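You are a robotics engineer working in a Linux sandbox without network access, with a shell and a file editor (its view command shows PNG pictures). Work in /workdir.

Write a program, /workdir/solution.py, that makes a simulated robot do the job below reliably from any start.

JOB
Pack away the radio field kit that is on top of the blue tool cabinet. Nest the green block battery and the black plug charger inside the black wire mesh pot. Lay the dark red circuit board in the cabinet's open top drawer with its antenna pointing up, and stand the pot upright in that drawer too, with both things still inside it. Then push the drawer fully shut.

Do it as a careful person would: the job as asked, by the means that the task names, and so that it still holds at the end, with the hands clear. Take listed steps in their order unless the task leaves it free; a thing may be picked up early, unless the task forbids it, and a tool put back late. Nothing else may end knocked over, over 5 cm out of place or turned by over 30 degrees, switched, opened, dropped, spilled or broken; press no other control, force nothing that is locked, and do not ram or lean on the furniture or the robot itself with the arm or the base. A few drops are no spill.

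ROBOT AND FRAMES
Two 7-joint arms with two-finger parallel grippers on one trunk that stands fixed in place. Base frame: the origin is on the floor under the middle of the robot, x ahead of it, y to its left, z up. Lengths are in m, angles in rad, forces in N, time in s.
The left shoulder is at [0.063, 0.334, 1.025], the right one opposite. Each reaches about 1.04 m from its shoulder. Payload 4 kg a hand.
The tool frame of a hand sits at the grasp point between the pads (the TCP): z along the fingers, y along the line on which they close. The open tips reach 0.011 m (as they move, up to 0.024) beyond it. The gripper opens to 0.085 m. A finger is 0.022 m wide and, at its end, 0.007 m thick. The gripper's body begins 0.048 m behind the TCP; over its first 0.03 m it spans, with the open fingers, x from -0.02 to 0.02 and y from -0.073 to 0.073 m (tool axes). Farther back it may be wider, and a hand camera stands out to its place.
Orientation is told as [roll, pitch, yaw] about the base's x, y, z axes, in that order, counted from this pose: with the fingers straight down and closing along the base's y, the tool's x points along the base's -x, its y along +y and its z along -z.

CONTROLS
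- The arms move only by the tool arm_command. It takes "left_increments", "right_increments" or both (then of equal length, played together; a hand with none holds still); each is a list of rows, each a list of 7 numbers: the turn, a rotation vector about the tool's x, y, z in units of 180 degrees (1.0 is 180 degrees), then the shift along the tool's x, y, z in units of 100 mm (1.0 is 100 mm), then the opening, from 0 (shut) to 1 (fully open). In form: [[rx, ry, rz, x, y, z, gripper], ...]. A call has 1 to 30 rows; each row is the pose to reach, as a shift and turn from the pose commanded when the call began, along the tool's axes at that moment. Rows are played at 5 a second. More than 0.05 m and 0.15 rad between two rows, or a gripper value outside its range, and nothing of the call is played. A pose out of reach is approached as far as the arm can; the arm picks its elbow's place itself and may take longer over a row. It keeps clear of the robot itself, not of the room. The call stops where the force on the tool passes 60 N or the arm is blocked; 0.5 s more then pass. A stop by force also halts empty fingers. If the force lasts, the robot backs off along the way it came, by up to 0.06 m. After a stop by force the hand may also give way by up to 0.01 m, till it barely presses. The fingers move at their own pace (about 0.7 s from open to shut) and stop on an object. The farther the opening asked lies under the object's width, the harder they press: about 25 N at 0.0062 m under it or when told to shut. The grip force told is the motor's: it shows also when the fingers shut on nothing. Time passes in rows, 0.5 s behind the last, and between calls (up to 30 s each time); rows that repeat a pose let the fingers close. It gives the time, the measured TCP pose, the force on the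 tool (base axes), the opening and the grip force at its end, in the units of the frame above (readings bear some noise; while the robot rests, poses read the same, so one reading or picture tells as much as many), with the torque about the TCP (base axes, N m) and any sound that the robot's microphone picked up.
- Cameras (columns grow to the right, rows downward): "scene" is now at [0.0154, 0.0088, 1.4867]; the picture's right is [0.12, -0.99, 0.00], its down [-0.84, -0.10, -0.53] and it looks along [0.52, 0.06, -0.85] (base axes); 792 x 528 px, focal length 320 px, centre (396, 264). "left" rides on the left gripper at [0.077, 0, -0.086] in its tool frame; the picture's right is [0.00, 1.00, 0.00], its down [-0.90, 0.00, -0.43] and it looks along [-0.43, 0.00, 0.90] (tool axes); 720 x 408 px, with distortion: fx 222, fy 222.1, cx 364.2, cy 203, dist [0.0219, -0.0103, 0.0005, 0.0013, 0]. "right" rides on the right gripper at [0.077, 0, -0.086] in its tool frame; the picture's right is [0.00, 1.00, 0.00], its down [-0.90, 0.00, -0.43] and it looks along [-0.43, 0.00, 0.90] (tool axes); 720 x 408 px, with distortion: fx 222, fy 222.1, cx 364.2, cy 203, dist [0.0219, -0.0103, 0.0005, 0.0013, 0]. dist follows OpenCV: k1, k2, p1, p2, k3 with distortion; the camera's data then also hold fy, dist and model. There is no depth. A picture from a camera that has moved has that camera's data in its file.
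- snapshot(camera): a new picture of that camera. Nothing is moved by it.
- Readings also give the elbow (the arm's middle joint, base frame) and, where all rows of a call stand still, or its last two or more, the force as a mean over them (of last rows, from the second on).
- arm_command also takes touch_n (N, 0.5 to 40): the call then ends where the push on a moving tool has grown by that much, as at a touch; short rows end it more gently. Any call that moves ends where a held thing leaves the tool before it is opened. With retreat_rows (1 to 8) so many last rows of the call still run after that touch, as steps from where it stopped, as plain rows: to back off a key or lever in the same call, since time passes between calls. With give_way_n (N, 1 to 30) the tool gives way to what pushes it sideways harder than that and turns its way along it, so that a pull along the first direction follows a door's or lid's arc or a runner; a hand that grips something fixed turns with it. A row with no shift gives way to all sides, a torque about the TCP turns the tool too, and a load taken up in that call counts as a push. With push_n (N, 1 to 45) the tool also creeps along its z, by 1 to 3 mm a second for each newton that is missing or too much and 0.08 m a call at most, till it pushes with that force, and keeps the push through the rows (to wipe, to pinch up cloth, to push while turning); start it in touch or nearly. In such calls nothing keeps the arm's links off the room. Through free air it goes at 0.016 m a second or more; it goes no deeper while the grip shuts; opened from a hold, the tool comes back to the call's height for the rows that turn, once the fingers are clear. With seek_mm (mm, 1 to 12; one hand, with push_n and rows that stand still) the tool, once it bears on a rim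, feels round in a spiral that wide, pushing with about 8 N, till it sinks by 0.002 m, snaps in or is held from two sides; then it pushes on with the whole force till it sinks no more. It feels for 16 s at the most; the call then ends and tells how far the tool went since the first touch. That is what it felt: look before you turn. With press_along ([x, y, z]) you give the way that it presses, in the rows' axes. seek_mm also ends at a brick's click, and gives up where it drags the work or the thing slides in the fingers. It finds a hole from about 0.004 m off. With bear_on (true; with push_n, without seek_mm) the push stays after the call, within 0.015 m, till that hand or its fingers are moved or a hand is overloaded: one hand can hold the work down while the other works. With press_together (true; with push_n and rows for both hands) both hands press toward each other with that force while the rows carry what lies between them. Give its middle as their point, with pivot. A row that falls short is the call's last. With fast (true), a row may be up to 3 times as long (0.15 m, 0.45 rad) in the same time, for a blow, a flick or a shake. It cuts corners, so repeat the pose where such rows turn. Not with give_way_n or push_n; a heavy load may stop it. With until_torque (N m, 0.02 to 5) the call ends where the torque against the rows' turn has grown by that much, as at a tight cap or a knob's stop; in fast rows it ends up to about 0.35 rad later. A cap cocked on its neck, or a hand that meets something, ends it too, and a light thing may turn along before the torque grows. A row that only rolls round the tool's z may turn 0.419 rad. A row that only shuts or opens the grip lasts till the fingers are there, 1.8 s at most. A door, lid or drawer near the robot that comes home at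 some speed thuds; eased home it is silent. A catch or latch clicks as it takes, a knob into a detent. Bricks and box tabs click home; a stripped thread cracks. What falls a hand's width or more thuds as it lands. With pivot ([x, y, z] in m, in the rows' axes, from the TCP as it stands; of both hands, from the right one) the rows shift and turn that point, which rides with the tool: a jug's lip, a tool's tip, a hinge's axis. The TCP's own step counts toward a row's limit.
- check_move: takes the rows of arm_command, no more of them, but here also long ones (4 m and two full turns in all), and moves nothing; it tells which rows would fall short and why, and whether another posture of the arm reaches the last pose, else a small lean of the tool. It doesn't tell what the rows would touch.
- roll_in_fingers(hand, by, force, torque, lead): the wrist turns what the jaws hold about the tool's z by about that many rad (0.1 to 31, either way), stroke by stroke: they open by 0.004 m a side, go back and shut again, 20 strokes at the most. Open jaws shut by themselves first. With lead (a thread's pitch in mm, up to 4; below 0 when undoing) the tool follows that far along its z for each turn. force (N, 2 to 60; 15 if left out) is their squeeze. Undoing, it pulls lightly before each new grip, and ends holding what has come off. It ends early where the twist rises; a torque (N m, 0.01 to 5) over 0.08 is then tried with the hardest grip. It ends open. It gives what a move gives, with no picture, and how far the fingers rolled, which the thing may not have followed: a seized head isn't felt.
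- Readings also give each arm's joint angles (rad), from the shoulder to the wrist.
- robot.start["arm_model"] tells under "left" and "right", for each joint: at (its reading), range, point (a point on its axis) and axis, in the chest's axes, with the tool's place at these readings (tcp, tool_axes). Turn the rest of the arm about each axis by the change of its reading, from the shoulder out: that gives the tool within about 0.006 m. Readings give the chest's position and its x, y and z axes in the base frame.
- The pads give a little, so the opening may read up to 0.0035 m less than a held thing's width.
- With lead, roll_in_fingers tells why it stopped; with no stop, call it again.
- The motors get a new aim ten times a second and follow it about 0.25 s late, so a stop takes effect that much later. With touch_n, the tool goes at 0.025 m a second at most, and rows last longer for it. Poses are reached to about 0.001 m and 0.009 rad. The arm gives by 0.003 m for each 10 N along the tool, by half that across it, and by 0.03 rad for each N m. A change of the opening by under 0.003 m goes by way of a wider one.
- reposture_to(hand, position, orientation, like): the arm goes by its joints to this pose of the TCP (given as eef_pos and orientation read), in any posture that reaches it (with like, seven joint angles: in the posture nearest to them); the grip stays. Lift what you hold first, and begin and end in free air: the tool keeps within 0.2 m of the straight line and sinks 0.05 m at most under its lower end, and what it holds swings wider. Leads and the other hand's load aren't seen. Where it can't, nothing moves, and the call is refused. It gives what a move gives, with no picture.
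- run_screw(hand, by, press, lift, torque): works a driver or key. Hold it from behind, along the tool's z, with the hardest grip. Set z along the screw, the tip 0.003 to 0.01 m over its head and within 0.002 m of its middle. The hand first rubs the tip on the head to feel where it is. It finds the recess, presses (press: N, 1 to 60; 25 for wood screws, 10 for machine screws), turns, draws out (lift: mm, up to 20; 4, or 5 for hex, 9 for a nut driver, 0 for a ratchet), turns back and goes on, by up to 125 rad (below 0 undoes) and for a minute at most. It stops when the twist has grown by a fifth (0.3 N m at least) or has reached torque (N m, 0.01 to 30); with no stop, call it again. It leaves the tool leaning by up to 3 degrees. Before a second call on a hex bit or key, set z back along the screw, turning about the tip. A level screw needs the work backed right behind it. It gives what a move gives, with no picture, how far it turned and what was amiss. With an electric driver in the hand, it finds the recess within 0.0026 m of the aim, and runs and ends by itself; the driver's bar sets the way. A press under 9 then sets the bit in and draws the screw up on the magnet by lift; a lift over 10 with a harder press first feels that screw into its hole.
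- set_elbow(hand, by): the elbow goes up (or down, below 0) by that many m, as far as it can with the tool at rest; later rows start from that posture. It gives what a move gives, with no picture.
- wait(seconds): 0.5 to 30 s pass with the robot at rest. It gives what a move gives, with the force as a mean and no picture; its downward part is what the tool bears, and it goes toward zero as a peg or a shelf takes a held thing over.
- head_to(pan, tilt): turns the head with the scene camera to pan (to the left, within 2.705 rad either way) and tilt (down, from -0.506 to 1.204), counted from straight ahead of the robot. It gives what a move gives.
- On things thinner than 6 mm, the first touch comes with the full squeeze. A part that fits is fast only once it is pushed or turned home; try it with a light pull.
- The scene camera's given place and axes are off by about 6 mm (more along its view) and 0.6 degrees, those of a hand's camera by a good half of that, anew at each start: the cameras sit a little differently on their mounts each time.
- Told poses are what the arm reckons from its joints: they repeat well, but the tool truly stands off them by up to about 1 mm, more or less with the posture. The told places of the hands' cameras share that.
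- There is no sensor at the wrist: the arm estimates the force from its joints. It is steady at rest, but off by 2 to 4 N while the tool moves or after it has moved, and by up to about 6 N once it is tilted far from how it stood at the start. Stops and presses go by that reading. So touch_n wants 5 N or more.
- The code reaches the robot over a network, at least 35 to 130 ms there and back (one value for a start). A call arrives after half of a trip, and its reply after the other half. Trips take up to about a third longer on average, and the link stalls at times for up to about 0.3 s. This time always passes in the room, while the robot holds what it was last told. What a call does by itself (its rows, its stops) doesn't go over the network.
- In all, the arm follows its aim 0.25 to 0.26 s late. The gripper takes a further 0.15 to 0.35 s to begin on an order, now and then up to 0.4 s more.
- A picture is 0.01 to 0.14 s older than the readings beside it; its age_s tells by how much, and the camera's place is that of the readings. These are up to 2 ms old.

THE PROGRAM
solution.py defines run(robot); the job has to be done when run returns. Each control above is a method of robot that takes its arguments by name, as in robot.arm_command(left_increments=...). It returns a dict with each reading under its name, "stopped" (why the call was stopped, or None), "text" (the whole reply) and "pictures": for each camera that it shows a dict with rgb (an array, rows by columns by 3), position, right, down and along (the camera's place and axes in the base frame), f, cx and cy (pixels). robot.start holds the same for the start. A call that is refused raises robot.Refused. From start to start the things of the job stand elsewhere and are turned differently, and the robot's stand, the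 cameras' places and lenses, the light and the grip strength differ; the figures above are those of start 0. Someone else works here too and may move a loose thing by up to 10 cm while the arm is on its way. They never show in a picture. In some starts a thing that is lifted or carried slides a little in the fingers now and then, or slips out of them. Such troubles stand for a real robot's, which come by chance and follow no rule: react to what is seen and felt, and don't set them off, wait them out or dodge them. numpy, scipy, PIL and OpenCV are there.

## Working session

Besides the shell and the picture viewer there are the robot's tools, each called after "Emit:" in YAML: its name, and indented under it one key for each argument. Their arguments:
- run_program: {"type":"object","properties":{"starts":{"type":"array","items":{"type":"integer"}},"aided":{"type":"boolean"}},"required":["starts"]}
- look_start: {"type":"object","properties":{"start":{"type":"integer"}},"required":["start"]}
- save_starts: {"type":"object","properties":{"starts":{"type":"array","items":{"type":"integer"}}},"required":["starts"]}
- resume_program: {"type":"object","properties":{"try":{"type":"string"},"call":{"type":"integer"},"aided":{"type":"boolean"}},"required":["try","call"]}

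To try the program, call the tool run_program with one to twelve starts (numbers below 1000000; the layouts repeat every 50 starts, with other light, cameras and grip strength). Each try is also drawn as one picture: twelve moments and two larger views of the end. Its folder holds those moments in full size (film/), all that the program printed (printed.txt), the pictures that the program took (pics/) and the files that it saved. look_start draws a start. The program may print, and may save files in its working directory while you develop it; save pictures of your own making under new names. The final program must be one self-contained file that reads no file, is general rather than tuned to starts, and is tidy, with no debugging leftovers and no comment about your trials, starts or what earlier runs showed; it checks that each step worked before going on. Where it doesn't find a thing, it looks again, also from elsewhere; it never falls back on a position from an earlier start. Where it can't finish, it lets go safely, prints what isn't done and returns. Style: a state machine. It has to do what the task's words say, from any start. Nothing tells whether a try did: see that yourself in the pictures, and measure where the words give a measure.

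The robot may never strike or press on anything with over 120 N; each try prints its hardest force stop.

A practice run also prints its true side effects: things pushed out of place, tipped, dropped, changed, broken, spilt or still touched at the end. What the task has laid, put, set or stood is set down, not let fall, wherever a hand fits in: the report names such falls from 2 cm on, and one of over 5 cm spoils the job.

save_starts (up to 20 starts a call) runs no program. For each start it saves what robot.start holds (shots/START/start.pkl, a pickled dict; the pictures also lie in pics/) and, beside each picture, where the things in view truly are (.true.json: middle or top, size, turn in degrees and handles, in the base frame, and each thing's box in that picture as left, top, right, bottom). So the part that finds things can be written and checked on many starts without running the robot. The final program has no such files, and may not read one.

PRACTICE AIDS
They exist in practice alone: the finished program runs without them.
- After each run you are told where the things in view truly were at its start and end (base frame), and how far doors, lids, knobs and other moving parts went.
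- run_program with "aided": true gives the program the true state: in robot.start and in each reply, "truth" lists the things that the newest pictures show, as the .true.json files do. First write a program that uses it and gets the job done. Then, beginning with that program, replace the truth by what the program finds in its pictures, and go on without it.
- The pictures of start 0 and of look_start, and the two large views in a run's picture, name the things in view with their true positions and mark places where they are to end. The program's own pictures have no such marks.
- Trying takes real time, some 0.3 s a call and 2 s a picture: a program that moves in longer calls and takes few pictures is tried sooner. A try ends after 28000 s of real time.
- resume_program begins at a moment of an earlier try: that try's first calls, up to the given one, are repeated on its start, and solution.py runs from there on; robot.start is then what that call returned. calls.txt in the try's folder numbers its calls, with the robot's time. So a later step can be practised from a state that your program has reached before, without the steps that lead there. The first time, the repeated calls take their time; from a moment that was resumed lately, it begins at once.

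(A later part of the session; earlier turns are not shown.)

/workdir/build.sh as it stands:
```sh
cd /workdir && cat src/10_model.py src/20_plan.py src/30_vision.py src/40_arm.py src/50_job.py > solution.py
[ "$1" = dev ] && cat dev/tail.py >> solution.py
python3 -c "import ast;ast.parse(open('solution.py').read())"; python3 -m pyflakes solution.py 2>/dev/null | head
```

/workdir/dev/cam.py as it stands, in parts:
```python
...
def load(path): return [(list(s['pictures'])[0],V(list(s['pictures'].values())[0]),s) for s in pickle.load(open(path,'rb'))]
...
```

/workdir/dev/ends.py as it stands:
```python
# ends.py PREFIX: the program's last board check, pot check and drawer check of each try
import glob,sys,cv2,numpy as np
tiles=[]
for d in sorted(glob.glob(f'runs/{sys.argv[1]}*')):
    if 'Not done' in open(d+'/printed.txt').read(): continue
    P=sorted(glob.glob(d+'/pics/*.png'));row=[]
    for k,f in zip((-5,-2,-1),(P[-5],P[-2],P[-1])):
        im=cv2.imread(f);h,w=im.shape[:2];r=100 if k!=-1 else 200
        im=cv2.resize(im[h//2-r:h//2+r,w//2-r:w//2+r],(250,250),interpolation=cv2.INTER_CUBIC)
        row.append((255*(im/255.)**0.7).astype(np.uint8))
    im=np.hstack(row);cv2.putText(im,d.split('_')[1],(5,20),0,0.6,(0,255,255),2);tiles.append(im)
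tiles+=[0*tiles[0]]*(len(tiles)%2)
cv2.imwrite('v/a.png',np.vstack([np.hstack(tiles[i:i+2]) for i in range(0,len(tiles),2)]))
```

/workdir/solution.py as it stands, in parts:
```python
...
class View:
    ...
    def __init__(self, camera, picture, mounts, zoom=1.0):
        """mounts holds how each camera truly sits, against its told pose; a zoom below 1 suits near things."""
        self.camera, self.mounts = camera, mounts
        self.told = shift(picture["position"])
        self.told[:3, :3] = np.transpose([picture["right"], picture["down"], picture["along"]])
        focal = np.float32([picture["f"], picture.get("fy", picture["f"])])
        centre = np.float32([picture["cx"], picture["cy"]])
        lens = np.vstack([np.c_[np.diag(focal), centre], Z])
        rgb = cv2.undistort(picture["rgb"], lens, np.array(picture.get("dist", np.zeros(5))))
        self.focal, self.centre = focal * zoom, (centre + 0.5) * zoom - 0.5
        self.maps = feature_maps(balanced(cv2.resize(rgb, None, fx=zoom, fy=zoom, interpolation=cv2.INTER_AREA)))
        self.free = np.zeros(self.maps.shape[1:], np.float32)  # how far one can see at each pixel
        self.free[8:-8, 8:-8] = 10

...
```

```bash
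cd /workdir; ps aux | grep t8.py | head; cat v/t8_lowa.txt v/t8_lowb.txt | cut -c1-220; echo; cat v/t8_cura.txt v/t8_curb.txt | cut -c1-8 | tr '\n' ' '
```

```text
agent    13135  0.0  0.0   4320  2684 ?        S    04:51   0:00 grep t8.py
0 12s  bat c0>4 h143 g38 tilt47 fall34 | cha c0>7 h139 g36 | cir c0>1 h42 g34 | pot c0>1 h42 g99 |
1 22s  batM c11>5 h128 g34 | bat c0>5 h143 g32 tilt47 fall41 | cha c6>5 h138 g31 | cir c0>1 h42 g59 | pot c0>1 h42 g99 |
2 12s  bat c0>4 h142 g31 tilt47 fall33 | cha c0>6 h140 g40 | cir c0>1 h42 g69 | pot c0>1 h42 g99 |
3 23s  potM c2>5 h42 g37 | bat c0>5 h138 g32 tilt47 fall33 | cha c2>7 h138 g30 | cir c0>1 h42 g99 | pot c0>1 h42 g51 |
4 11s  bat c4>5 h203 g30 tilt50 fall40 | cha c0>9 h139 g37 | cir c0>1 h42 g40 | pot c1>1 h42 g99 |
5 11s  bat c0>5 h140 g32 tilt52 fall40 | cha c0>6 h148 g37 | cir c0>1 h42 g99 | pot c0>1 h42 g37 |
6 36s  bat c0>6 h138 g30 tilt38 fall39 | cha c0>5 h138 g30 | cir c0>1 h42 g97 | pot c0>1 h42 g99 |
7 18s  bat c0>5 h141 g35 tilt52 fall40 | cha c0>7 h140 g37 | cir c0>2 h35 g21 | pot c0>1 h42 g99 |
8 12s  bat c0>4 h138 g30 tilt41 fall29 | cha c8>5 h138 g31 | cir c0>1 h42 g82 | pot c0>1 h42 g99 |
9 15s  potM c1>3 h42 g35 | bat c0>6 h139 g35 tilt46 fall41 | cha c2>7 h142 g30 | cir c3>3 h42 g99 | pot c1>1 h42 g68 |
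10 10s  bat c0>10 h138 g33 tilt35 fall44 | cha c0>9 h142 g30 | cir c0>1 h42 g99 | pot c1>1 h42 g99 |
11 12s  bat c0>4 h138 g30 tilt45 fall33 | cha c0>5 h140 g35 | cir c0>1 h42 g43 | pot c0>1 h42 g99 |
12 61s  bat c0>3 h138 g30 tilt45 fall27 | chaM c11>1 h128 g36 | cha c0>6 h138 g30 | cir c0>1 h42 g54 | pot c0>1 h42 g99 |
13 21s  bat c0>5 h138 g30 tilt47 fall34 | chaM c12>5 h118 g32 | cha c0>6 h142 g31 | cir c0>1 h42 g99 | pot c0>1 h42 g66 |
14 11s  bat c0>3 h138 g30 tilt52 fall30 | cha c0>6 h138 g30 | cir c0>1 h42 g99 | pot c0>1 h42 g80 |
15 11s  bat c0>4 h139 g32 tilt47 fall33 | cha c3>8 h142 g30 | cir c0>1 h42 g99 | pot c0>1 h42 g99 |
16 11s  bat c0>4 h139 g32 tilt47 fall33 | cha c3>6 h148 g31 | cir c0>1 h42 g74 | pot c0>1 h42 g99 |
17 12s  bat c0>7 h138 g31 tilt42 fall44 | cha c0>8 h138 g31 | cir c0>1 h42 g99 | pot c1>1 h42 g32 |
18 22s  batM c12>5 h128 g32 | bat c0>4 h141 g31 tilt47 fall33 | cha c0>9 h140 g31 | cir c0>1 h42 g99 | pot c0>1 h42 g87 |
19 10s  bat c0>5 h138 g31 tilt48 fall40 | cha c1>6 h138 g31 | cir c3>1 h42 g99 | pot c0>1 h42 g99 |
20 11s  bat c0>4 h140 g32 tilt47 fall34 | cha c0>6 h139 g38 | cir c2>2 h42 g31 | pot c0>1 h42 g99 |
21 11s  bat c0>6 h138 g31 tilt51 fall45 | cha c0>7 h138 g30 | cir c0>1 h42 g99 | pot c1>1 h42 g34 |
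22 17s  potM c1>5 h42 g39 | bat c0>8 h141 g32 tilt43 fall46 | cha c2>10 h139 g31 | cir c0>1 h42 g60 | pot c1>1 h42 g99 |
23 17s  batM c28>6 h118 g31 | bat c0>6 h138 g32 tilt45 fall44 | cha c0>10 h138 g30 | cir c3>2 h42 g59 | pot c1>1 h42 g99 |
24 11s  bat c0>5 h138 g30 tilt38 fall33 | cha c2>6 h138 g30 | cir c0>1 h42 g99 | pot c0>1 h42 g72 |
25 23s  batM c23>3 h118 g30 | bat c0>5 h138 g30 tilt52 fall40 | cha c3>8 h138 g30 | cir c0>1 h42 g97 | pot c0>1 h42 g99 |
26 34s  bat c0>5 h138 g30 tilt52 fall40 | cha c0>8 h139 g30 | cir c2>2 h42 g82 | pot c0>1 h42 g99 |
27 14s  bat c1>5 h141 g31 tilt47 fall40 | cha c1>6 h142 g36 | cir c0>1 h42 g31 | pot c0>1 h42 g99 |
28 18s  bat c0>4 h140 g39 tilt49 fall35 | chaM c11>1 h128 g32 | cha c0>5 h139 g35 | cir c0>1 h42 g89 | pot c0>1 h42 g99 |
29 14s  bat c0>9 h139 g30 tilt38 fall49 | cha c0>10 h142 g31 | cir c2>3 h42 g99 | pot c2>1 h42 g99 |
30 116s  bat c1>7 h143 g32 tilt41 fall43 | cha c0>6 h139 g38 | cir c3>1 h42 g37 | pot c0>1 h42 g46 |
31 15s  bat c0>7 h138 g33 tilt57 fall45 | cha c2>6 h143 g31 | cir c0>1 h42 g66 | pot c0>1 h42 g99 |
32 25s  batM c11>3 h118 g37 | bat c0>4 h143 g32 tilt47 fall34 | cha c5>10 h128 g13 | cir c0>1 h42 g79 | pot c0>1 h42 g99 |
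33 11s  bat c0>6 h138 g31 tilt41 fall36 | cha c0>7 h138 g30 | cir c1>1 h42 g54 | pot c0>1 h42 g99 |
34 12s  bat c1>3 h138 g30 tilt50 fall35 | cha c0>6 h141 g31 | cir c0>1 h42 g47 | pot c0>1 h42 g99 |
35 11s  bat c0>6 h141 g31 tilt38 fall38 | cha c0>6 h138 g30 | cir c0>1 h42 g99 | pot c0>1 h42 g99 |
36 22s  bat c4>7 h138 g30 tilt55 fall46 | chaM c20>3 h128 g34 | cha c0>8 h140 g32 | cir c0>1 h42 g43 | pot c1>1 h42 g99 |
37 58s  bat c0>5 h140 g33 tilt42 fall34 | cha c2>8 h128 g12 | cir c0>1 h42 g48 | pot c0>1 h42 g99 |
38 11s  bat c0>5 h138 g31 tilt41 fall34 | cha c1>8 h141 g33 | cir c0>1 h42 g65 | pot c0>1 h42 g99 |
39 81s  bat c0>5 h139 g32 tilt42 fall35 | cha c1>9 h143 g34 | cir c0>1 h42 g39 | pot c0>1 h42 g99 |
40 12s  bat c0>5 h140 g31 tilt42 fall35 | cha c0>5 h138 g30 | cir c0>1 h42 g34 | pot c0>1 h42 g99 |
41 11s  bat c1>5 h139 g31 tilt48 fall40 | cha c2>8 h148 g32 | cir c0>1 h42 g99 | pot c0>1 h42 g42 |
42 15s  bat c0>9 h138 g31 tilt36 fall44 | chaM c18>2 h118 g40 | cha c0>8 h138 g32 | cir c3>2 h42 g78 | pot c1>1 h42 g99 |
43 11s  bat c0>4 h142 g32 tilt47 fall34 | cha c0>6 h138 g31 | cir c0>1 h42 g55 | pot c0>1 h42 g99 |
44 51s  potM c1>2 h42 g33 | batM c12>8 h138 g31 | bat c0>6 h138 g30 tilt43 fall39 | cha c2>6 h203 g31 | cir c0>1 h42 g99 | pot c0>1 h42 g99 |
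45 14s  potM c2>3 h35 g22 | bat c4>5 h139 g30 tilt49 fall40 | cha c3>8 h140 g32 | cir c0>1 h42 g81 | pot c1>1 h42 g99 |
46 11s  bat c0>6 h141 g34 tilt46 fall43 | cha c3>8 h143 g31 | cir c0>1 h42 g99 | pot c0>1 h42 g99 |
47 11s  bat c0>5 h138 g31 tilt47 fall41 | cha c0>6 h141 g39 | cir c0>1 h42 g99 | pot c0>1 h42 g99 |
48 19s  bat c2>4 h148 g38 tilt49 fall40 | chaM c8>2 h128 g33 | cha c0>8 h143 g30 | cir c3>2 h42 g35 | pot c0>1 h42 g99 |

0 12s  b 1 21s  b 2 12s  b 3 25s  p 4 12s  b 5 12s  b 6 19s  b 7 17s  b 8 12s  b 9 15s  p 10 11s   11 12s   12 62s   13 22s   14 12s   15 12s   16 29s   17 12s   18 23s   19 10s   20 12s   21 12s   22 18s   23 16s   24 11s   25 22s   26 21s   27 14s   28 18s   29 19s   30 61s   31 16s   32 26s   33 12s   34 12s   35 12s   36 23s   37 28s   38 11s   39 50s   40 13s   41 11s   42 16s   43 12s   44 51s   45 18s   46 12s   47 12s   48 18s   49 9s  b 
```

```bash
cd /workdir; python3 dev/ends.py 038; ls
```

```text
__pycache__
build.sh
dev
mont.py
pics
runs
shots
solution.py
src
start0
tab.py
tab2.py
v
```

View /workdir/v/a.png

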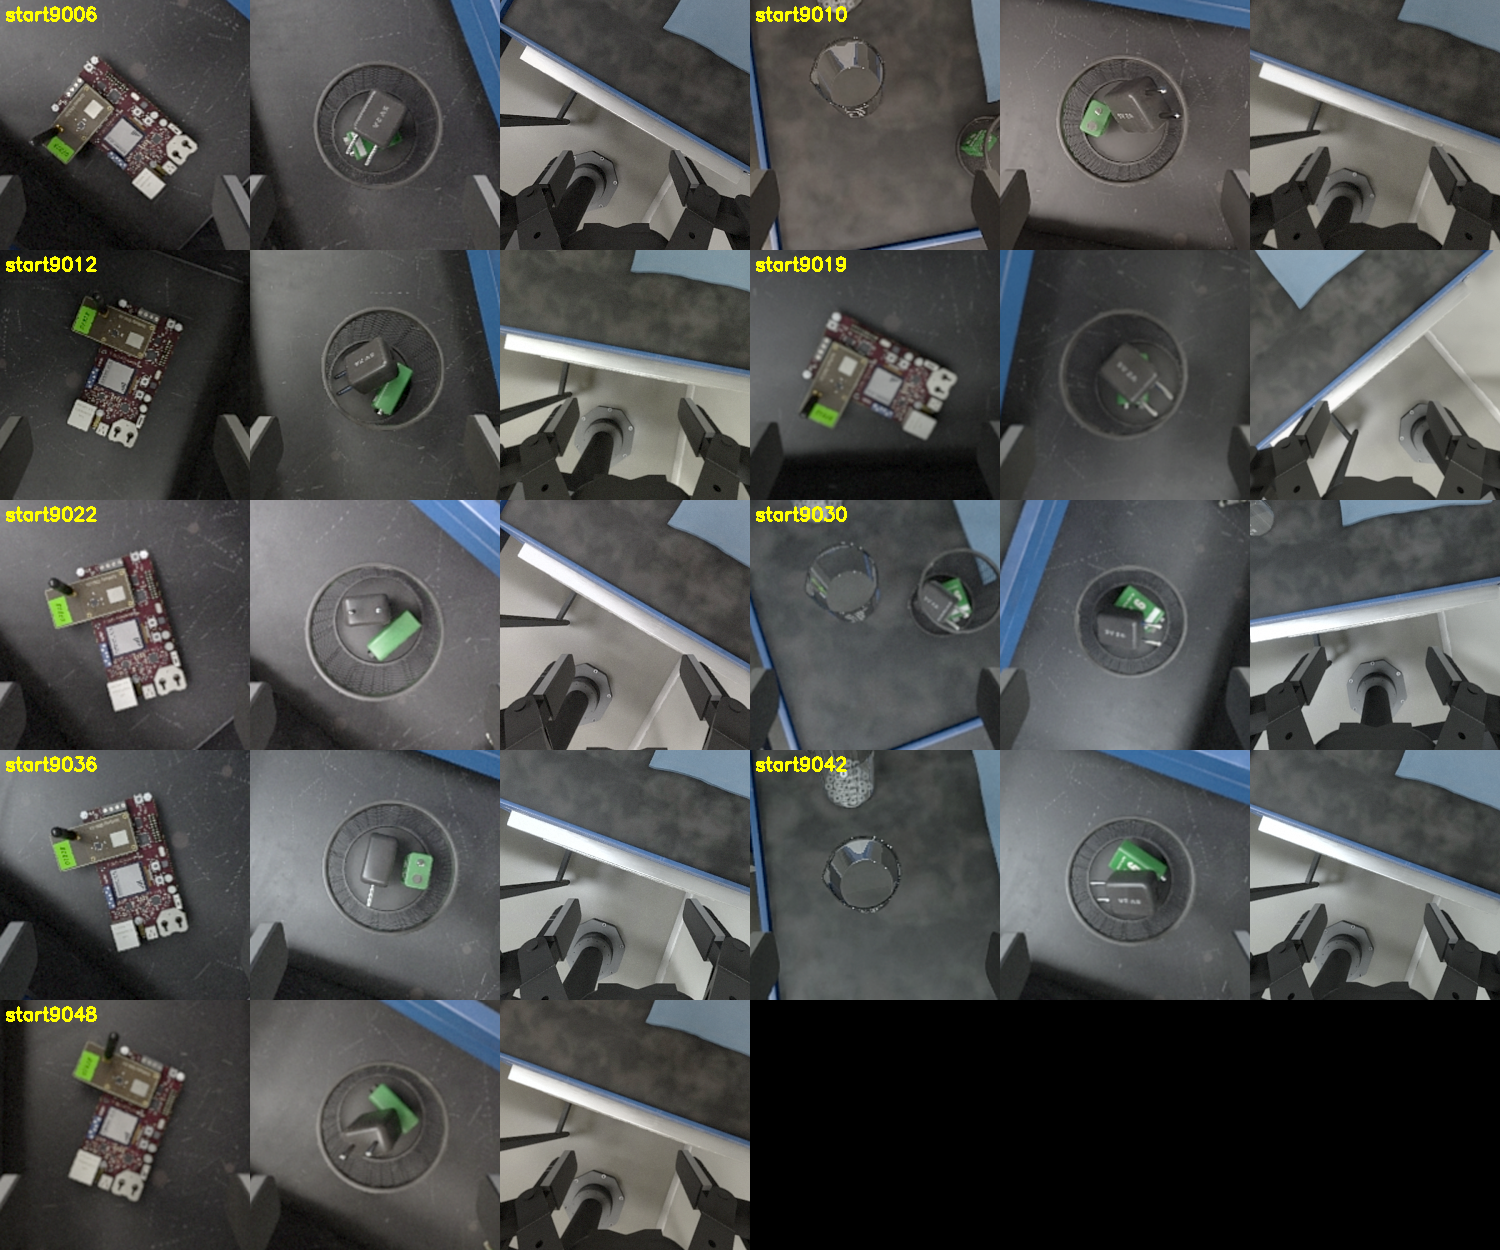

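```bash
cd /workdir; cat dev/ends.py; cat src/50_job.py
```

```text
# ends.py PREFIX: the program's last board check, pot check and drawer check of each try
import glob,sys,cv2,numpy as np
tiles=[]
for d in sorted(glob.glob(f'runs/{sys.argv[1]}*')):
    if 'Not done' in open(d+'/printed.txt').read(): continue
    P=sorted(glob.glob(d+'/pics/*.png'));row=[]
    for k,f in zip((-5,-2,-1),(P[-5],P[-2],P[-1])):
        im=cv2.imread(f);h,w=im.shape[:2];r=100 if k!=-1 else 200
        im=cv2.resize(im[h//2-r:h//2+r,w//2-r:w//2+r],(250,250),interpolation=cv2.INTER_CUBIC)
        row.append((255*(im/255.)**0.7).astype(np.uint8))
    im=np.hstack(row);cv2.putText(im,d.split('_')[1],(5,20),0,0.6,(0,255,255),2);tiles.append(im)
tiles+=[0*tiles[0]]*(len(tiles)%2)
cv2.imwrite('v/a.png',np.vstack([np.hstack(tiles[i:i+2]) for i in range(0,len(tiles),2)]))


# ---------------------------------------------------------------------------- the job

ORDER = (BATTERY, CHARGER, BOARD, POT)
# The distance and the slant from which each thing shows best.
CLOSE_LOOK = {BATTERY: (0.20, 25 * DEG), CHARGER: (0.20, 10 * DEG), BOARD: (0.24, 0), POT: (0.22, 0)}
NEARBY = 0.22  # a thing no farther than this from a grasp may get in its way if it is moved
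SHUT_WITHIN = 0.004
MOST_TROUBLES, MOST_STEPS = 12, 250


class State(Enum):
    BEGIN = auto()
    SURVEY = auto()
    MEASURE = auto()
    TAKE_STOCK = auto()
    CHOOSE = auto()
    DRAG = auto()
    INSPECT = auto()
    REACH = auto()
    LOOK_AGAIN = auto()
    GRASP = auto()
    CARRY = auto()
    AIM = auto()
    NEST = auto()
    SET_DOWN = auto()
    CHECK = auto()
    PUSH = auto()
    CHECK_DRAWER = auto()
    RECOVER = auto()
    GIVE_UP = auto()
    DONE = auto()


class Job:
    """The state machine: the method of each state does one step, checks it and names the next state."""

    def __init__(self, robot):
        self.link = Link(robot)
        self.arms = {side: Arm(self.link, side) for side in SIDES}
        self.mounts = {camera: np.eye(4) for camera in ("scene", *SIDES)}
        self.room = Room()
        self.overview, self.views = None, []  # the head's picture and those of the latest survey
        self.plan = None
        self.measured = self.holding = self.pushed = False
        self.up_to_date = False  # whether stock has been taken since the last trouble
        self.doubted, self.confirmed = [], set()  # things that seem to have been moved, and that only seemed so
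        self.put_in = set()  # things that have been in the pot since they were last grasped
        self.surveys = 0
        self.moves = Counter()  # how often each thing has been moved aside since one was last lost or put away

    def run(self):
        state, steps, troubles = State.BEGIN, 0, 0
        while state is not State.DONE:
            steps += 1
            if troubles > MOST_TROUBLES or steps > MOST_STEPS:
                state = State.GIVE_UP
            try:
                state = getattr(self, state.name.lower())()
            except Trouble as trouble:
                print(f"{state.name}: {trouble}")
                troubles += 1
                state = State.RECOVER

    # ------------------------------------------------------------------------ moving and looking

    @property
    def arm(self):
        return self.arms[self.plan.grasp.side]

    def left_to_do(self):
        done = self.room.nested | set(filter(self.room.in_drawer, self.room.stowed))
        return [name for name in ORDER if name not in done]

    def travel(self, side, pose, opening):
        """Brings an empty hand to the pose, with the other one parked; tells whether it has a clear way there."""
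        for other in SIDES:
            if other != side and pose is not PARKED[side]:
                self.park(other)
        arm = self.arms[side]
        balls = np.vstack([hand_balls(arm.opening), hand_balls(opening)])
        legs = route(side, arm.pose, pose, balls, self.room.obstacles(side))
        if legs:
            arm.move(legs[0], LOADED)
            arm.opening = opening
            arm.move(np.concatenate(legs[1:]), FREE)
        return bool(legs)

    def park(self, side):
        arm = self.arms[side]
        if max(difference(arm.pose, PARKED[side])) > 0.05 and not self.travel(side, PARKED[side], arm.opening):
            arm.rise(place(PARKED[side])[2])
            arm.reposture(PARKED[side])

    def picture(self, camera, zoom=1.0):
        view = View(camera, self.link.call("snapshot", camera=camera)["pictures"][camera], self.mounts, zoom)
        if camera in SIDES:
            arm = self.arms[camera]
            view.cover_balls(arm.pose, hand_balls(arm.width)[:FINGER_BALLS])
            if self.holding:
                view.cover_balls(arm.pose, self.plan.grasp.balls()[HAND_BALLS:] + (0, 0, 0, 0.008))
            if self.measured:
                view.cover_inside(self.room.cabinet)
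        return view

    def look(self, target, distance, slant=0, sides=SIDES, roll=None):
        """A picture of the target from above, by the hand that gets the best view of it."""
        choices = []
        for side in sides:
            near = posture(side, self.arms[side].pose)[0][6] if roll is None else roll
            poses = viewpoints(self.room, side, target, distance, slant, near)
            choices += [(cost, side, pose) for cost, pose in poses[:40:8]]
        for _, side, pose in sorted(choices, key=lambda choice: choice[0]):
            if self.travel(side, pose, FULL_OPENING):
                return self.picture(side)
        raise Trouble("there is no way to a place to look from")

    def find_closely(self, name, side, roll=None):
        """Finds the thing around where it should be, if need be from more sides; returns the picture that shows it."""
        expected, (distance, slant) = place(self.room.things[name]), CLOSE_LOOK[name]
        for farther, turned in ((0, roll), (0.06, -1.0), (0.12, 1.0)):
            view = self.look(expected, distance + farther, slant, SIDES if farther else [side], turned)
            pose, sureness = locate(self.room, [view], name, near=expected)
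            if sureness > SURE:
                self.room.things[name] = pose
                return view
        del self.room.things[name]
        raise Trouble(f"the {name} is not where it should be")

    def doubts(self, view):
        """Notes the things at and near the planned grasp that the picture does not show in their places."""
        self.doubted = [name for name, pose in self.room.things.items()
                        if name not in self.confirmed and difference(pose, self.plan.grasp.pose)[0] < NEARBY
                        and has_left(view, name, pose)]
        return self.doubted

    def look_into_pot(self, side):
        view = self.find_closely(POT, side)
        return pot_contents(view, self.room.things[POT])

    def check_hold(self):
        if self.arm.width < 0.002:
            raise Trouble(f"the {self.plan.grasp.name} is no longer in the fingers")

    def let_go(self, spread, way):
        """Opens the fingers by that much and draws the hand off along the way."""
        arm = self.arm
        arm.grip(arm.width + spread)
        self.holding = False
        if arm.width < arm.opening - 0.0005:  # the fingers' backs bear on something, and might take it along
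            arm.grip(arm.opening - 0.003)
        arm.move([shift(way) @ arm.pose], SLOW)

    # ------------------------------------------------------------------------ finding things

    def begin(self):
        """Parks the hands and finds the cabinet with the head's camera."""
        for side, arm in self.arms.items():
            arm.reposture(PARKED[side])
        for pan, tilt in ((0.0, 0.85), (0.4, 0.7), (-0.4, 0.7)):
            self.link.call("head_to", pan=pan, tilt=tilt)
            self.overview = self.picture("scene")
            self.room.cabinet = find_cabinet([self.overview], shift(0.9 * X), 0.4, 0.008)
            if self.room.cabinet is not None:
                return State.SURVEY
        raise Trouble("the cabinet is not to be seen")

    def survey(self):
        """Looks over the cabinet with the hands' cameras; later times from elsewhere, and into the drawer too."""
        again = self.surveys > 0
        aside = again * carry(turn(Z, 2.4 * self.surveys), 0.04 * X[None])[0]
        stops = [(-0.30, 1.1)] * again + [(-0.16, 2.2), (-0.04, 0.0)]
        self.views = []
        self.surveys += 1
        for side, y in (("right", -0.15), ("left", 0.15)):
            for x, roll in stops:
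                target = carry(self.room.cabinet, np.array([[x, y, TOP]]))[0] + aside
                self.views.append(self.look(target, 0.36, sides=[side], roll=roll))
        return State.TAKE_STOCK if self.measured else State.MEASURE

    def measure(self):
        """Measures the cabinet, its drawer and the cloth on it, and how the cameras sit."""
        room = self.room
        cabinet = find_cabinet(self.views, room.cabinet, 0.06, 0.005)
        cabinet, misfit = (None, np.inf) if cabinet is None else calibrate([self.overview, *self.views], cabinet)
        drawer_out = find_drawer(self.views, cabinet) if misfit < 0.6 else None
        if drawer_out is None:
            raise Trouble("the cabinet and its drawer do not show clearly")
        room.cabinet, room.drawer_out, room.cloth = cabinet, drawer_out, find_cloth(self.views, cabinet)
        for view in self.views:
            view.cover_inside(cabinet)
        self.measured = True
        return State.TAKE_STOCK

    def take_stock(self):
        """Finds the things in the survey's pictures, the large ones first."""
        room = self.room
        room.things = {}
        for name in (BOARD, POT):
            pose, sureness = locate(room, self.views, name)
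            if sureness <= 0:
                raise Trouble(f"the {name} is not to be seen")
            room.things[name] = pose
        room.beakers = find_beakers(room, self.views, least=SURE / 4)
        outside = {}
        for name in (BATTERY, CHARGER):
            pose, outside[name] = locate(room, self.views, name)
            if pose is not None:
                room.things[name] = pose

        # A thing counts as nested if two of three agree: it was put in, it shows in there, it shows nowhere else.
        self.put_in |= room.nested
        room.nested = {name for name in self.put_in if outside[name] < SURE}
        disputed = (self.put_in | {name for name in outside if outside[name] < 2 * SURE}) - room.nested
        if disputed:
            room.nested |= disputed & self.look_into_pot(self.views[-1].camera)
        room.things = {name: pose for name, pose in room.things.items() if name not in room.nested}
        for name in self.left_to_do():
            if name not in room.things:
                raise Trouble(f"the {name} is not to be seen")
        room.beakers = find_beakers(room, self.views, room.beakers)  # faint ones count where no other thing stands
        self.up_to_date = True
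        return State.CHOOSE

    # ------------------------------------------------------------------------ taking a thing

    def choose(self):
        """Plans the next step of the job."""
        if not self.up_to_date:
            return State.SURVEY
        if not self.left_to_do():
            return State.PUSH
        name = self.left_to_do()[0]
        self.plan = next_plan(self.room, name, lambda thing: self.moves[thing] < 2)
        if self.plan:
            return State.INSPECT
        if name in (BOARD, POT) and self.room.in_drawer(name):  # it came to rest there, out of reach
            self.room.stowed.add(name)
            return State.CHOOSE
        if name in (BOARD, POT) or self.moves[name] >= 4:
            raise Trouble(f"the {name} cannot be reached")
        return State.DRAG

    def drag(self):
        """Drags a small thing that the fingers cannot get round into the open, pressing lightly on its top."""
        name = self.left_to_do()[0]
        self.moves[name] += 1
        for side, touch, way in drags(self.room, name)[:40:4]:
            if self.travel(side, touch @ shift(-APPROACH * Z), 0):
                arm = self.arms[side]
                if arm.feel(touch @ shift(0.008 * Z)) < 0.016:
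                    arm.move(shift(np.outer([0, 1], way) - 0.002 * Z) @ arm.pose, SLOW)
                arm.move([arm.pose @ shift(-APPROACH * Z)], SLOW)
                self.find_closely(name, side)
                return State.CHOOSE
        raise Trouble(f"the {name} is hemmed in")

    def inspect(self):
        """Looks closely at the thing that is to be taken, and fits the plan to where it is."""
        planned = self.plan.grasp
        name, side, expected = planned.name, planned.side, self.room.things[planned.name]
        view = self.find_closely(name, side, posture(side, planned.pose)[0][6])
        if difference(expected, self.room.things[name])[0] > 0.02:
            print(f"The {name} has been moved.")
            return State.CHOOSE
        if self.doubts(view):
            return State.LOOK_AGAIN
        for grasp in grasps(self.room, name, [side], like=planned.pose)[:12:4]:
            plan = difference(grasp.pose, planned.pose)[1] < 25 * DEG and delivery(self.room, grasp, self.plan.goal)
            if plan:
                self.plan = plan
                return State.REACH
        return State.CHOOSE

    def reach(self):
        """Brings the fingers before the thing, and looks whether all is still as it was."""
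        grasp = self.plan.grasp
        if not self.travel(grasp.side, grasp.ready, grasp.opening):
            self.room.failed_grasps.append(grasp.pose)
            return State.CHOOSE
        return State.LOOK_AGAIN if self.doubts(self.picture(grasp.side, zoom=0.75)) else State.GRASP

    def look_again(self):
        """Finds anew the things that seem to have been moved."""
        for name in self.doubted:
            expected = self.room.things[name]
            self.find_closely(name, self.plan.grasp.side)
            if difference(expected, self.room.things[name])[0] > 0.005:
                print(f"The {name} has been moved.")
            else:
                self.confirmed.add(name)
        return State.CHOOSE

    def grasp(self):
        """Goes in and shuts the fingers on the thing."""
        grasp, arm = self.plan.grasp, self.arm
        self.confirmed.clear()
        if arm.feel(grasp.pose) < 0.004:
            arm.grip(0)
            self.holding = 0.6 * grasp.width < arm.width < grasp.width + 0.008
            if self.holding:
                del self.room.things[grasp.name]
                self.room.stowed.discard(grasp.name)
                self.put_in.discard(grasp.name)
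                return State.CARRY
            arm.grip(grasp.opening)
        self.room.failed_grasps += [grasp.pose, grasp.pose @ turn(Z, np.pi)]
        arm.move([grasp.ready], SLOW)
        raise Trouble(f"the fingers did not get the {grasp.name}")

    # ------------------------------------------------------------------------ putting it in its place

    def carry(self):
        """Lifts the held thing and brings it over its goal."""
        lift, *onward = self.plan.legs
        self.arm.move(lift, LIFTING)
        self.arm.move(np.concatenate(onward), LOADED)
        self.check_hold()
        return State.AIM if self.plan.goal is nestings else State.SET_DOWN

    def aim(self):
        """Looks whether the pot still stands under the held thing, and follows it if it does not."""
        room, arm, plan = self.room, self.arm, self.plan
        views = [self.picture(arm.side, zoom=0.75)]
        if not has_left(views[0], POT, room.things[POT]):
            return State.NEST
        arm.move([shift(0.07 * Z) @ plan.above], LOADED)
        views.append(self.picture(arm.side))
        pose, sureness = locate(room, views, POT, near=place(room.things[POT]))
        if sureness < SURE / 2:
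            raise Trouble("the pot is not where it should be")
        if difference(pose, room.things[POT])[0] < 0.004:
            arm.move([plan.above], LOADED)
            return State.NEST
        print("The pot has been moved.")
        room.things[POT] = pose
        self.plan = delivery(room, plan.grasp, nestings, start=arm.pose) or plan
        if self.plan is plan:
            raise Trouble("there is no way into the pot")
        return State.CARRY

    def nest(self):
        """Lowers the held thing into the pot as far as it goes, and releases it there."""
        plan, arm, name = self.plan, self.arm, self.plan.grasp.name
        rim = place(self.room.things[POT])[2] + POT_HEIGHT / 2
        highest = max(rim - 0.005, place(plan.down @ plan.grasp.hold)[2] + 0.005)
        for aside in np.outer([0, 0.007, -0.007], unit(np.cross(plan.down[:3, 1], Z))):
            arm.move([shift(aside) @ plan.above], SLOW)
            arm.feel(shift(aside) @ plan.down)
            self.check_hold()
            if place(arm.pose @ plan.grasp.hold)[2] < highest:
                self.let_go(LET_GO, (place(plan.above) - place(arm.pose))[2] * Z)
                self.room.nested.add(name)
                return State.CHECK
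            arm.move([shift(aside) @ plan.above], SLOW)
        raise Trouble(f"the {name} does not go into the pot")

    def set_down(self):
        """Lowers the held thing until it stands, and releases it."""
        plan, arm, name = self.plan, self.arm, self.plan.grasp.name
        arm.move([shift(0.035 * Z) @ plan.down], LOADED)
        arm.feel(shift(-0.015 * Z) @ plan.down)
        self.check_hold()
        if place(arm.pose)[2] - place(plan.down)[2] > 0.03:
            arm.move([plan.above], SLOW)
            raise Trouble(f"the {name} met something on its way down")
        self.room.things[name] = plan.down @ plan.grasp.hold
        if plan.goal is top_places:
            self.moves[name] += 1
        else:
            self.room.stowed.add(name)
        self.let_go(2 * LET_GO, APPROACH * Z)
        return State.CHECK

    def check(self):
        """Looks whether the thing is where it was put."""
        name, side, goal = self.plan.grasp.name, self.plan.grasp.side, self.plan.goal
        if goal is nestings or name == POT:
            contents = self.look_into_pot(side)
            on_top = CHARGER if CHARGER in self.room.nested else BATTERY
            if on_top in self.room.nested - contents:
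                raise Trouble(f"the {on_top} does not show in the pot")
        else:
            self.find_closely(name, side)
        if goal is not top_places:
            self.moves.clear()
        print(f"The {name} is", "in the pot." if goal is nestings
              else "in the drawer." if self.room.in_drawer(name) else "on a handier spot.")
        return State.CHOOSE

    # ------------------------------------------------------------------------ shutting the drawer

    def push(self):
        """Eases the drawer home with the fingertips."""
        self.pushed = True
        way = self.room.cabinet[:3, 0]
        for side, before, home in pushes(self.room)[:60:6]:
            if self.travel(side, before, 0):
                arm = self.arms[side]
                arm.feel(shift(0.012 * way) @ home, force=20)
                self.room.slide_drawer(max((place(home) - place(arm.pose)) @ way, 0))
                arm.move([shift(-PUSH_START * way) @ arm.pose], SLOW)
                return State.CHECK_DRAWER
        raise Trouble("no hand gets to the drawer's handle")

    def check_drawer(self):
        """Looks from above whether the drawer is shut."""
        room = self.room
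        front = carry(room.cabinet, np.array([[-TOP_HALF[0] - room.drawer_out - 0.04, 0, TOP]]))[0]
        for roll in (None, -1.0, 1.0):
            drawer_out = find_drawer([self.look(front, 0.28, roll=roll)], room.cabinet)
            if drawer_out is not None:
                room.slide_drawer(max(drawer_out, 0))
                break
        if drawer_out is None or drawer_out > SHUT_WITHIN:
            raise Trouble("the drawer is not seen to be shut")
        for side in SIDES:
            self.park(side)
        print("The drawer is shut, and the job is done.")
        return State.DONE

    # ------------------------------------------------------------------------ trouble

    def recover(self):
        """Puts down what is still held and draws the hands back, so that stock can be taken anew."""
        self.up_to_date = False
        if self.holding:
            self.arm.grip(0)
            if self.arm.width > 0.002:
                plan = delivery(self.room, self.plan.grasp, top_places, start=self.arm.pose)
                if plan and self.plan.goal is not top_places:
                    self.plan = plan
                    return State.CARRY
                self.put_down()
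            self.holding = False
            self.moves.clear()
        if self.room.cabinet is None:
            return State.BEGIN
        for side, arm in self.arms.items():
            arm.rise(TOP + POT_HEIGHT + 0.04)
            self.park(side)
        return State.PUSH if self.pushed else State.SURVEY

    def put_down(self):
        """Sets the held thing on what is under it, or back where it was taken if that is only the room's floor."""
        arm, grasp = self.arm, self.plan.grasp
        if not self.room.level_under(carry(arm.pose @ grasp.hold, outline(grasp.name))).all():
            arm.rise(TOP + POT_HEIGHT + 0.12)
            arm.move([shift((place(arm.pose) - place(grasp.pose))[2] * Z) @ grasp.pose], LOADED)
        arm.feel(shift((DRAWER_FLOOR - place(arm.pose)[2]) * Z) @ arm.pose)
        self.let_go(2 * LET_GO, APPROACH * Z)

    def give_up(self):
        """Lets go safely, draws the hands back and tells what is not done."""
        with suppress(Trouble):
            if self.holding:
                self.put_down()
            for side in SIDES if self.room.cabinet is not None else ():
                self.park(side)
        steps = [f"the {name} is not in the {'drawer' if name in (BOARD, POT) else 'pot'}"
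                 for name in self.left_to_do()]
        print("Not done:", "; ".join(steps + ["the drawer is not shut."]))
        return State.DONE


def run(robot):
    Job(robot).run()
```

```bash
cd /workdir; cat /tmp/bash_jobs.1000/dc7e470c6a84/stdout; for s in 9010 9030 9042; do d=$(ls -d runs/038*start$s*); echo $d; ls $d; cat $d/printed.txt; ls $d/pics | tail -30 | tr '\n' ' '; echo; done; cat dev/crop.py
```

```text
low 50 NONE 0 tilt<38 [(10, 35), (42, 36)]
  batM 6 high: 6 least gap 30
  chaM 6 high: 6 least gap 32
  potM 5 high: [] least gap 22
  cirM 0 high: [] least gap 0
  cir 50 high: [] least gap 21
  pot 50 high: [] least gap 32
3 23s  potM c2>5 h42 g37 | cir c0>1 h42 g99 | pot c0>1 h42 g51 |
7 18s  cir c0>2 h35 g21 | pot c0>1 h42 g99 |
11 12s  cir c0>1 h42 g43 | pot c0>1 h42 g99 |
17 12s  cir c0>1 h42 g99 | pot c1>1 h42 g32 |
20 11s  cir c2>2 h42 g31 | pot c0>1 h42 g99 |
30 116s  cir c3>1 h42 g37 | pot c0>1 h42 g46 |
45 14s  potM c2>3 h35 g22 | cir c0>1 h42 g81 | pot c1>1 h42 g99 |
48 19s  chaM c8>2 h128 g33 | cir c3>2 h42 g35 | pot c0>1 h42 g99 |
948
1048
runs/038_start9010
calls.txt
film
film.png
pics
printed.txt
solution.py
The battery is in the pot.
The charger is in the pot.
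The circuit board is in the drawer.
GRASP: the fingers did not get the pot
The pot is in the drawer.
The drawer is shut, and the job is done.
095_right.json 095_right.png 098_right.json 098_right.png 114_right.json 114_right.png 117_right.json 117_right.png 121_right.json 121_right.png 131_right.json 131_right.png 134_right.json 134_right.png 140_right.json 140_right.png 147_left.json 147_left.png 150_left.json 150_left.png 154_left.json 154_left.png 158_left.json 158_left.png 161_left.json 161_left.png 178_left.json 178_left.png 197_right.json 197_right.png 
runs/038_start9030
calls.txt
film
film.png
pics
printed.txt
solution.py
The battery is in the pot.
The charger has been moved.
The charger is in the pot.
The circuit board is in the drawer.
CARRY: the left arm did not get through: stopped in row 2 (left hand): the held thing left the tool; the commanded pose is now the measured one
The pot is in the drawer.
The drawer is shut, and the job is done.
119_left.json 119_left.png 123_left.json 123_left.png 141_left.json 141_left.png 146_left.json 146_left.png 149_left.json 149_left.png 164_right.json 164_right.png 168_right.json 168_right.png 173_right.json 173_right.png 179_left.json 179_left.png 182_left.json 182_left.png 188_left.json 188_left.png 192_left.json 192_left.png 195_left.json 195_left.png 209_left.json 209_left.png 219_left.json 219_left.png 
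runs/038_start9042
calls.txt
film
film.png
pics
printed.txt
solution.py
The battery is in the pot.
The charger is on a handier spot.
CARRY: the left arm did not get through: stopped in row 11 (left hand): the held thing left the tool; the commanded pose is now the measured one
The charger is in the pot.
The circuit board is in the drawer.
CARRY: the right arm did not get through: stopped in row 1 (right hand): the held thing left the tool; the commanded pose is now the measured one
CARRY: the right arm did not get through: stopped in row 9 (right hand): the held thing left the tool; the commanded pose is now the measured one
The pot is in the drawer.
The drawer is shut, and the job is done.
252_left.json 252_left.png 256_left.json 256_left.png 259_left.json 259_left.png 265_right.json 265_right.png 268_right.json 268_right.png 282_right.json 282_right.png 285_right.json 285_right.png 290_right.json 290_right.png 296_left.json 296_left.png 300_left.json 300_left.png 305_left.json 305_left.png 312_right.json 312_right.png 315_right.json 315_right.png 329_right.json 329_right.png 349_right.json 349_right.png 
# crop.py RUN r idx... : middle of the program's pictures
import glob,sys,cv2,numpy as np
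d=glob.glob(f'runs/{sys.argv[1]}*')[0];r=int(sys.argv[2]);T=[]
for i in sys.argv[3:]:
    f=glob.glob(f'{d}/pics/{int(i):03d}_*.png')[0];im=cv2.imread(f);h,w=im.shape[:2]
    im=cv2.resize(im[h//2-r:h//2+r,w//2-r:w//2+r],(330,330),interpolation=cv2.INTER_CUBIC)
    im=(255*(im/255.)**0.75).astype(np.uint8);cv2.putText(im,i,(5,20),0,0.6,(0,255,255),2);T.append(im)
T+=[0*T[0]]*(-len(T)%4)
cv2.imwrite('v/b.png',np.vstack([np.hstack(T[i:i+4]) for i in range(0,len(T),4)]))
```

```bash
cd /workdir; cat > dev/ends.py <<'E'
# ends.py PREFIX: the program's board check (found by the most dark red), last pot check and drawer check of each try
import glob,sys,cv2,json,numpy as np
tiles=[]
for d in sorted(glob.glob(f'runs/{sys.argv[1]}*')):
    if 'Not done' in open(d+'/printed.txt').read(): continue
    P=sorted(glob.glob(d+'/pics/*.png'));row=[]
    def red(f):
        c=json.load(open(f[:-4]+'.json'));p=np.array(c['position']);a=np.array(c['along'])
        if p[2]>1.0 or a[2]>-0.9: return 0
        im=cv2.imread(f).astype(int);h,w=im.shape[:2];im=im[h//2-60:h//2+60,w//2-60:w//2+60]
        return int(((im[...,2]>1.5*im[...,1])&(im[...,2]>25)).sum()>200)
    B=[f for f in P if red(f)]
    for k,f in zip((-5,-2,-1),(B[-1] if B else P[-5],P[-2],P[-1])):
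        im=cv2.imread(f);h,w=im.shape[:2];r=100 if k!=-1 else 200
        im=cv2.resize(im[h//2-r:h//2+r,w//2-r:w//2+r],(250,250),interpolation=cv2.INTER_CUBIC)
        row.append((255*(im/255.)**0.7).astype(np.uint8))
    im=np.hstack(row);cv2.putText(im,d.split('_')[1],(5,20),0,0.6,(0,255,255),2);tiles.append(im)
tiles+=[0*tiles[0]]*(len(tiles)%2)
cv2.imwrite('v/a.png',np.vstack([np.hstack(tiles[i:i+2]) for i in range(0,len(tiles),2)]))
E
python3 dev/ends.py 038; awk 'length>120' src/*.py; sh build.sh; md5sum solution.py; rm -rf dev/src_039; cp -r src dev/src_039
```

```text
e23d32846406aee3053533fa627a3f5f  solution.py
```

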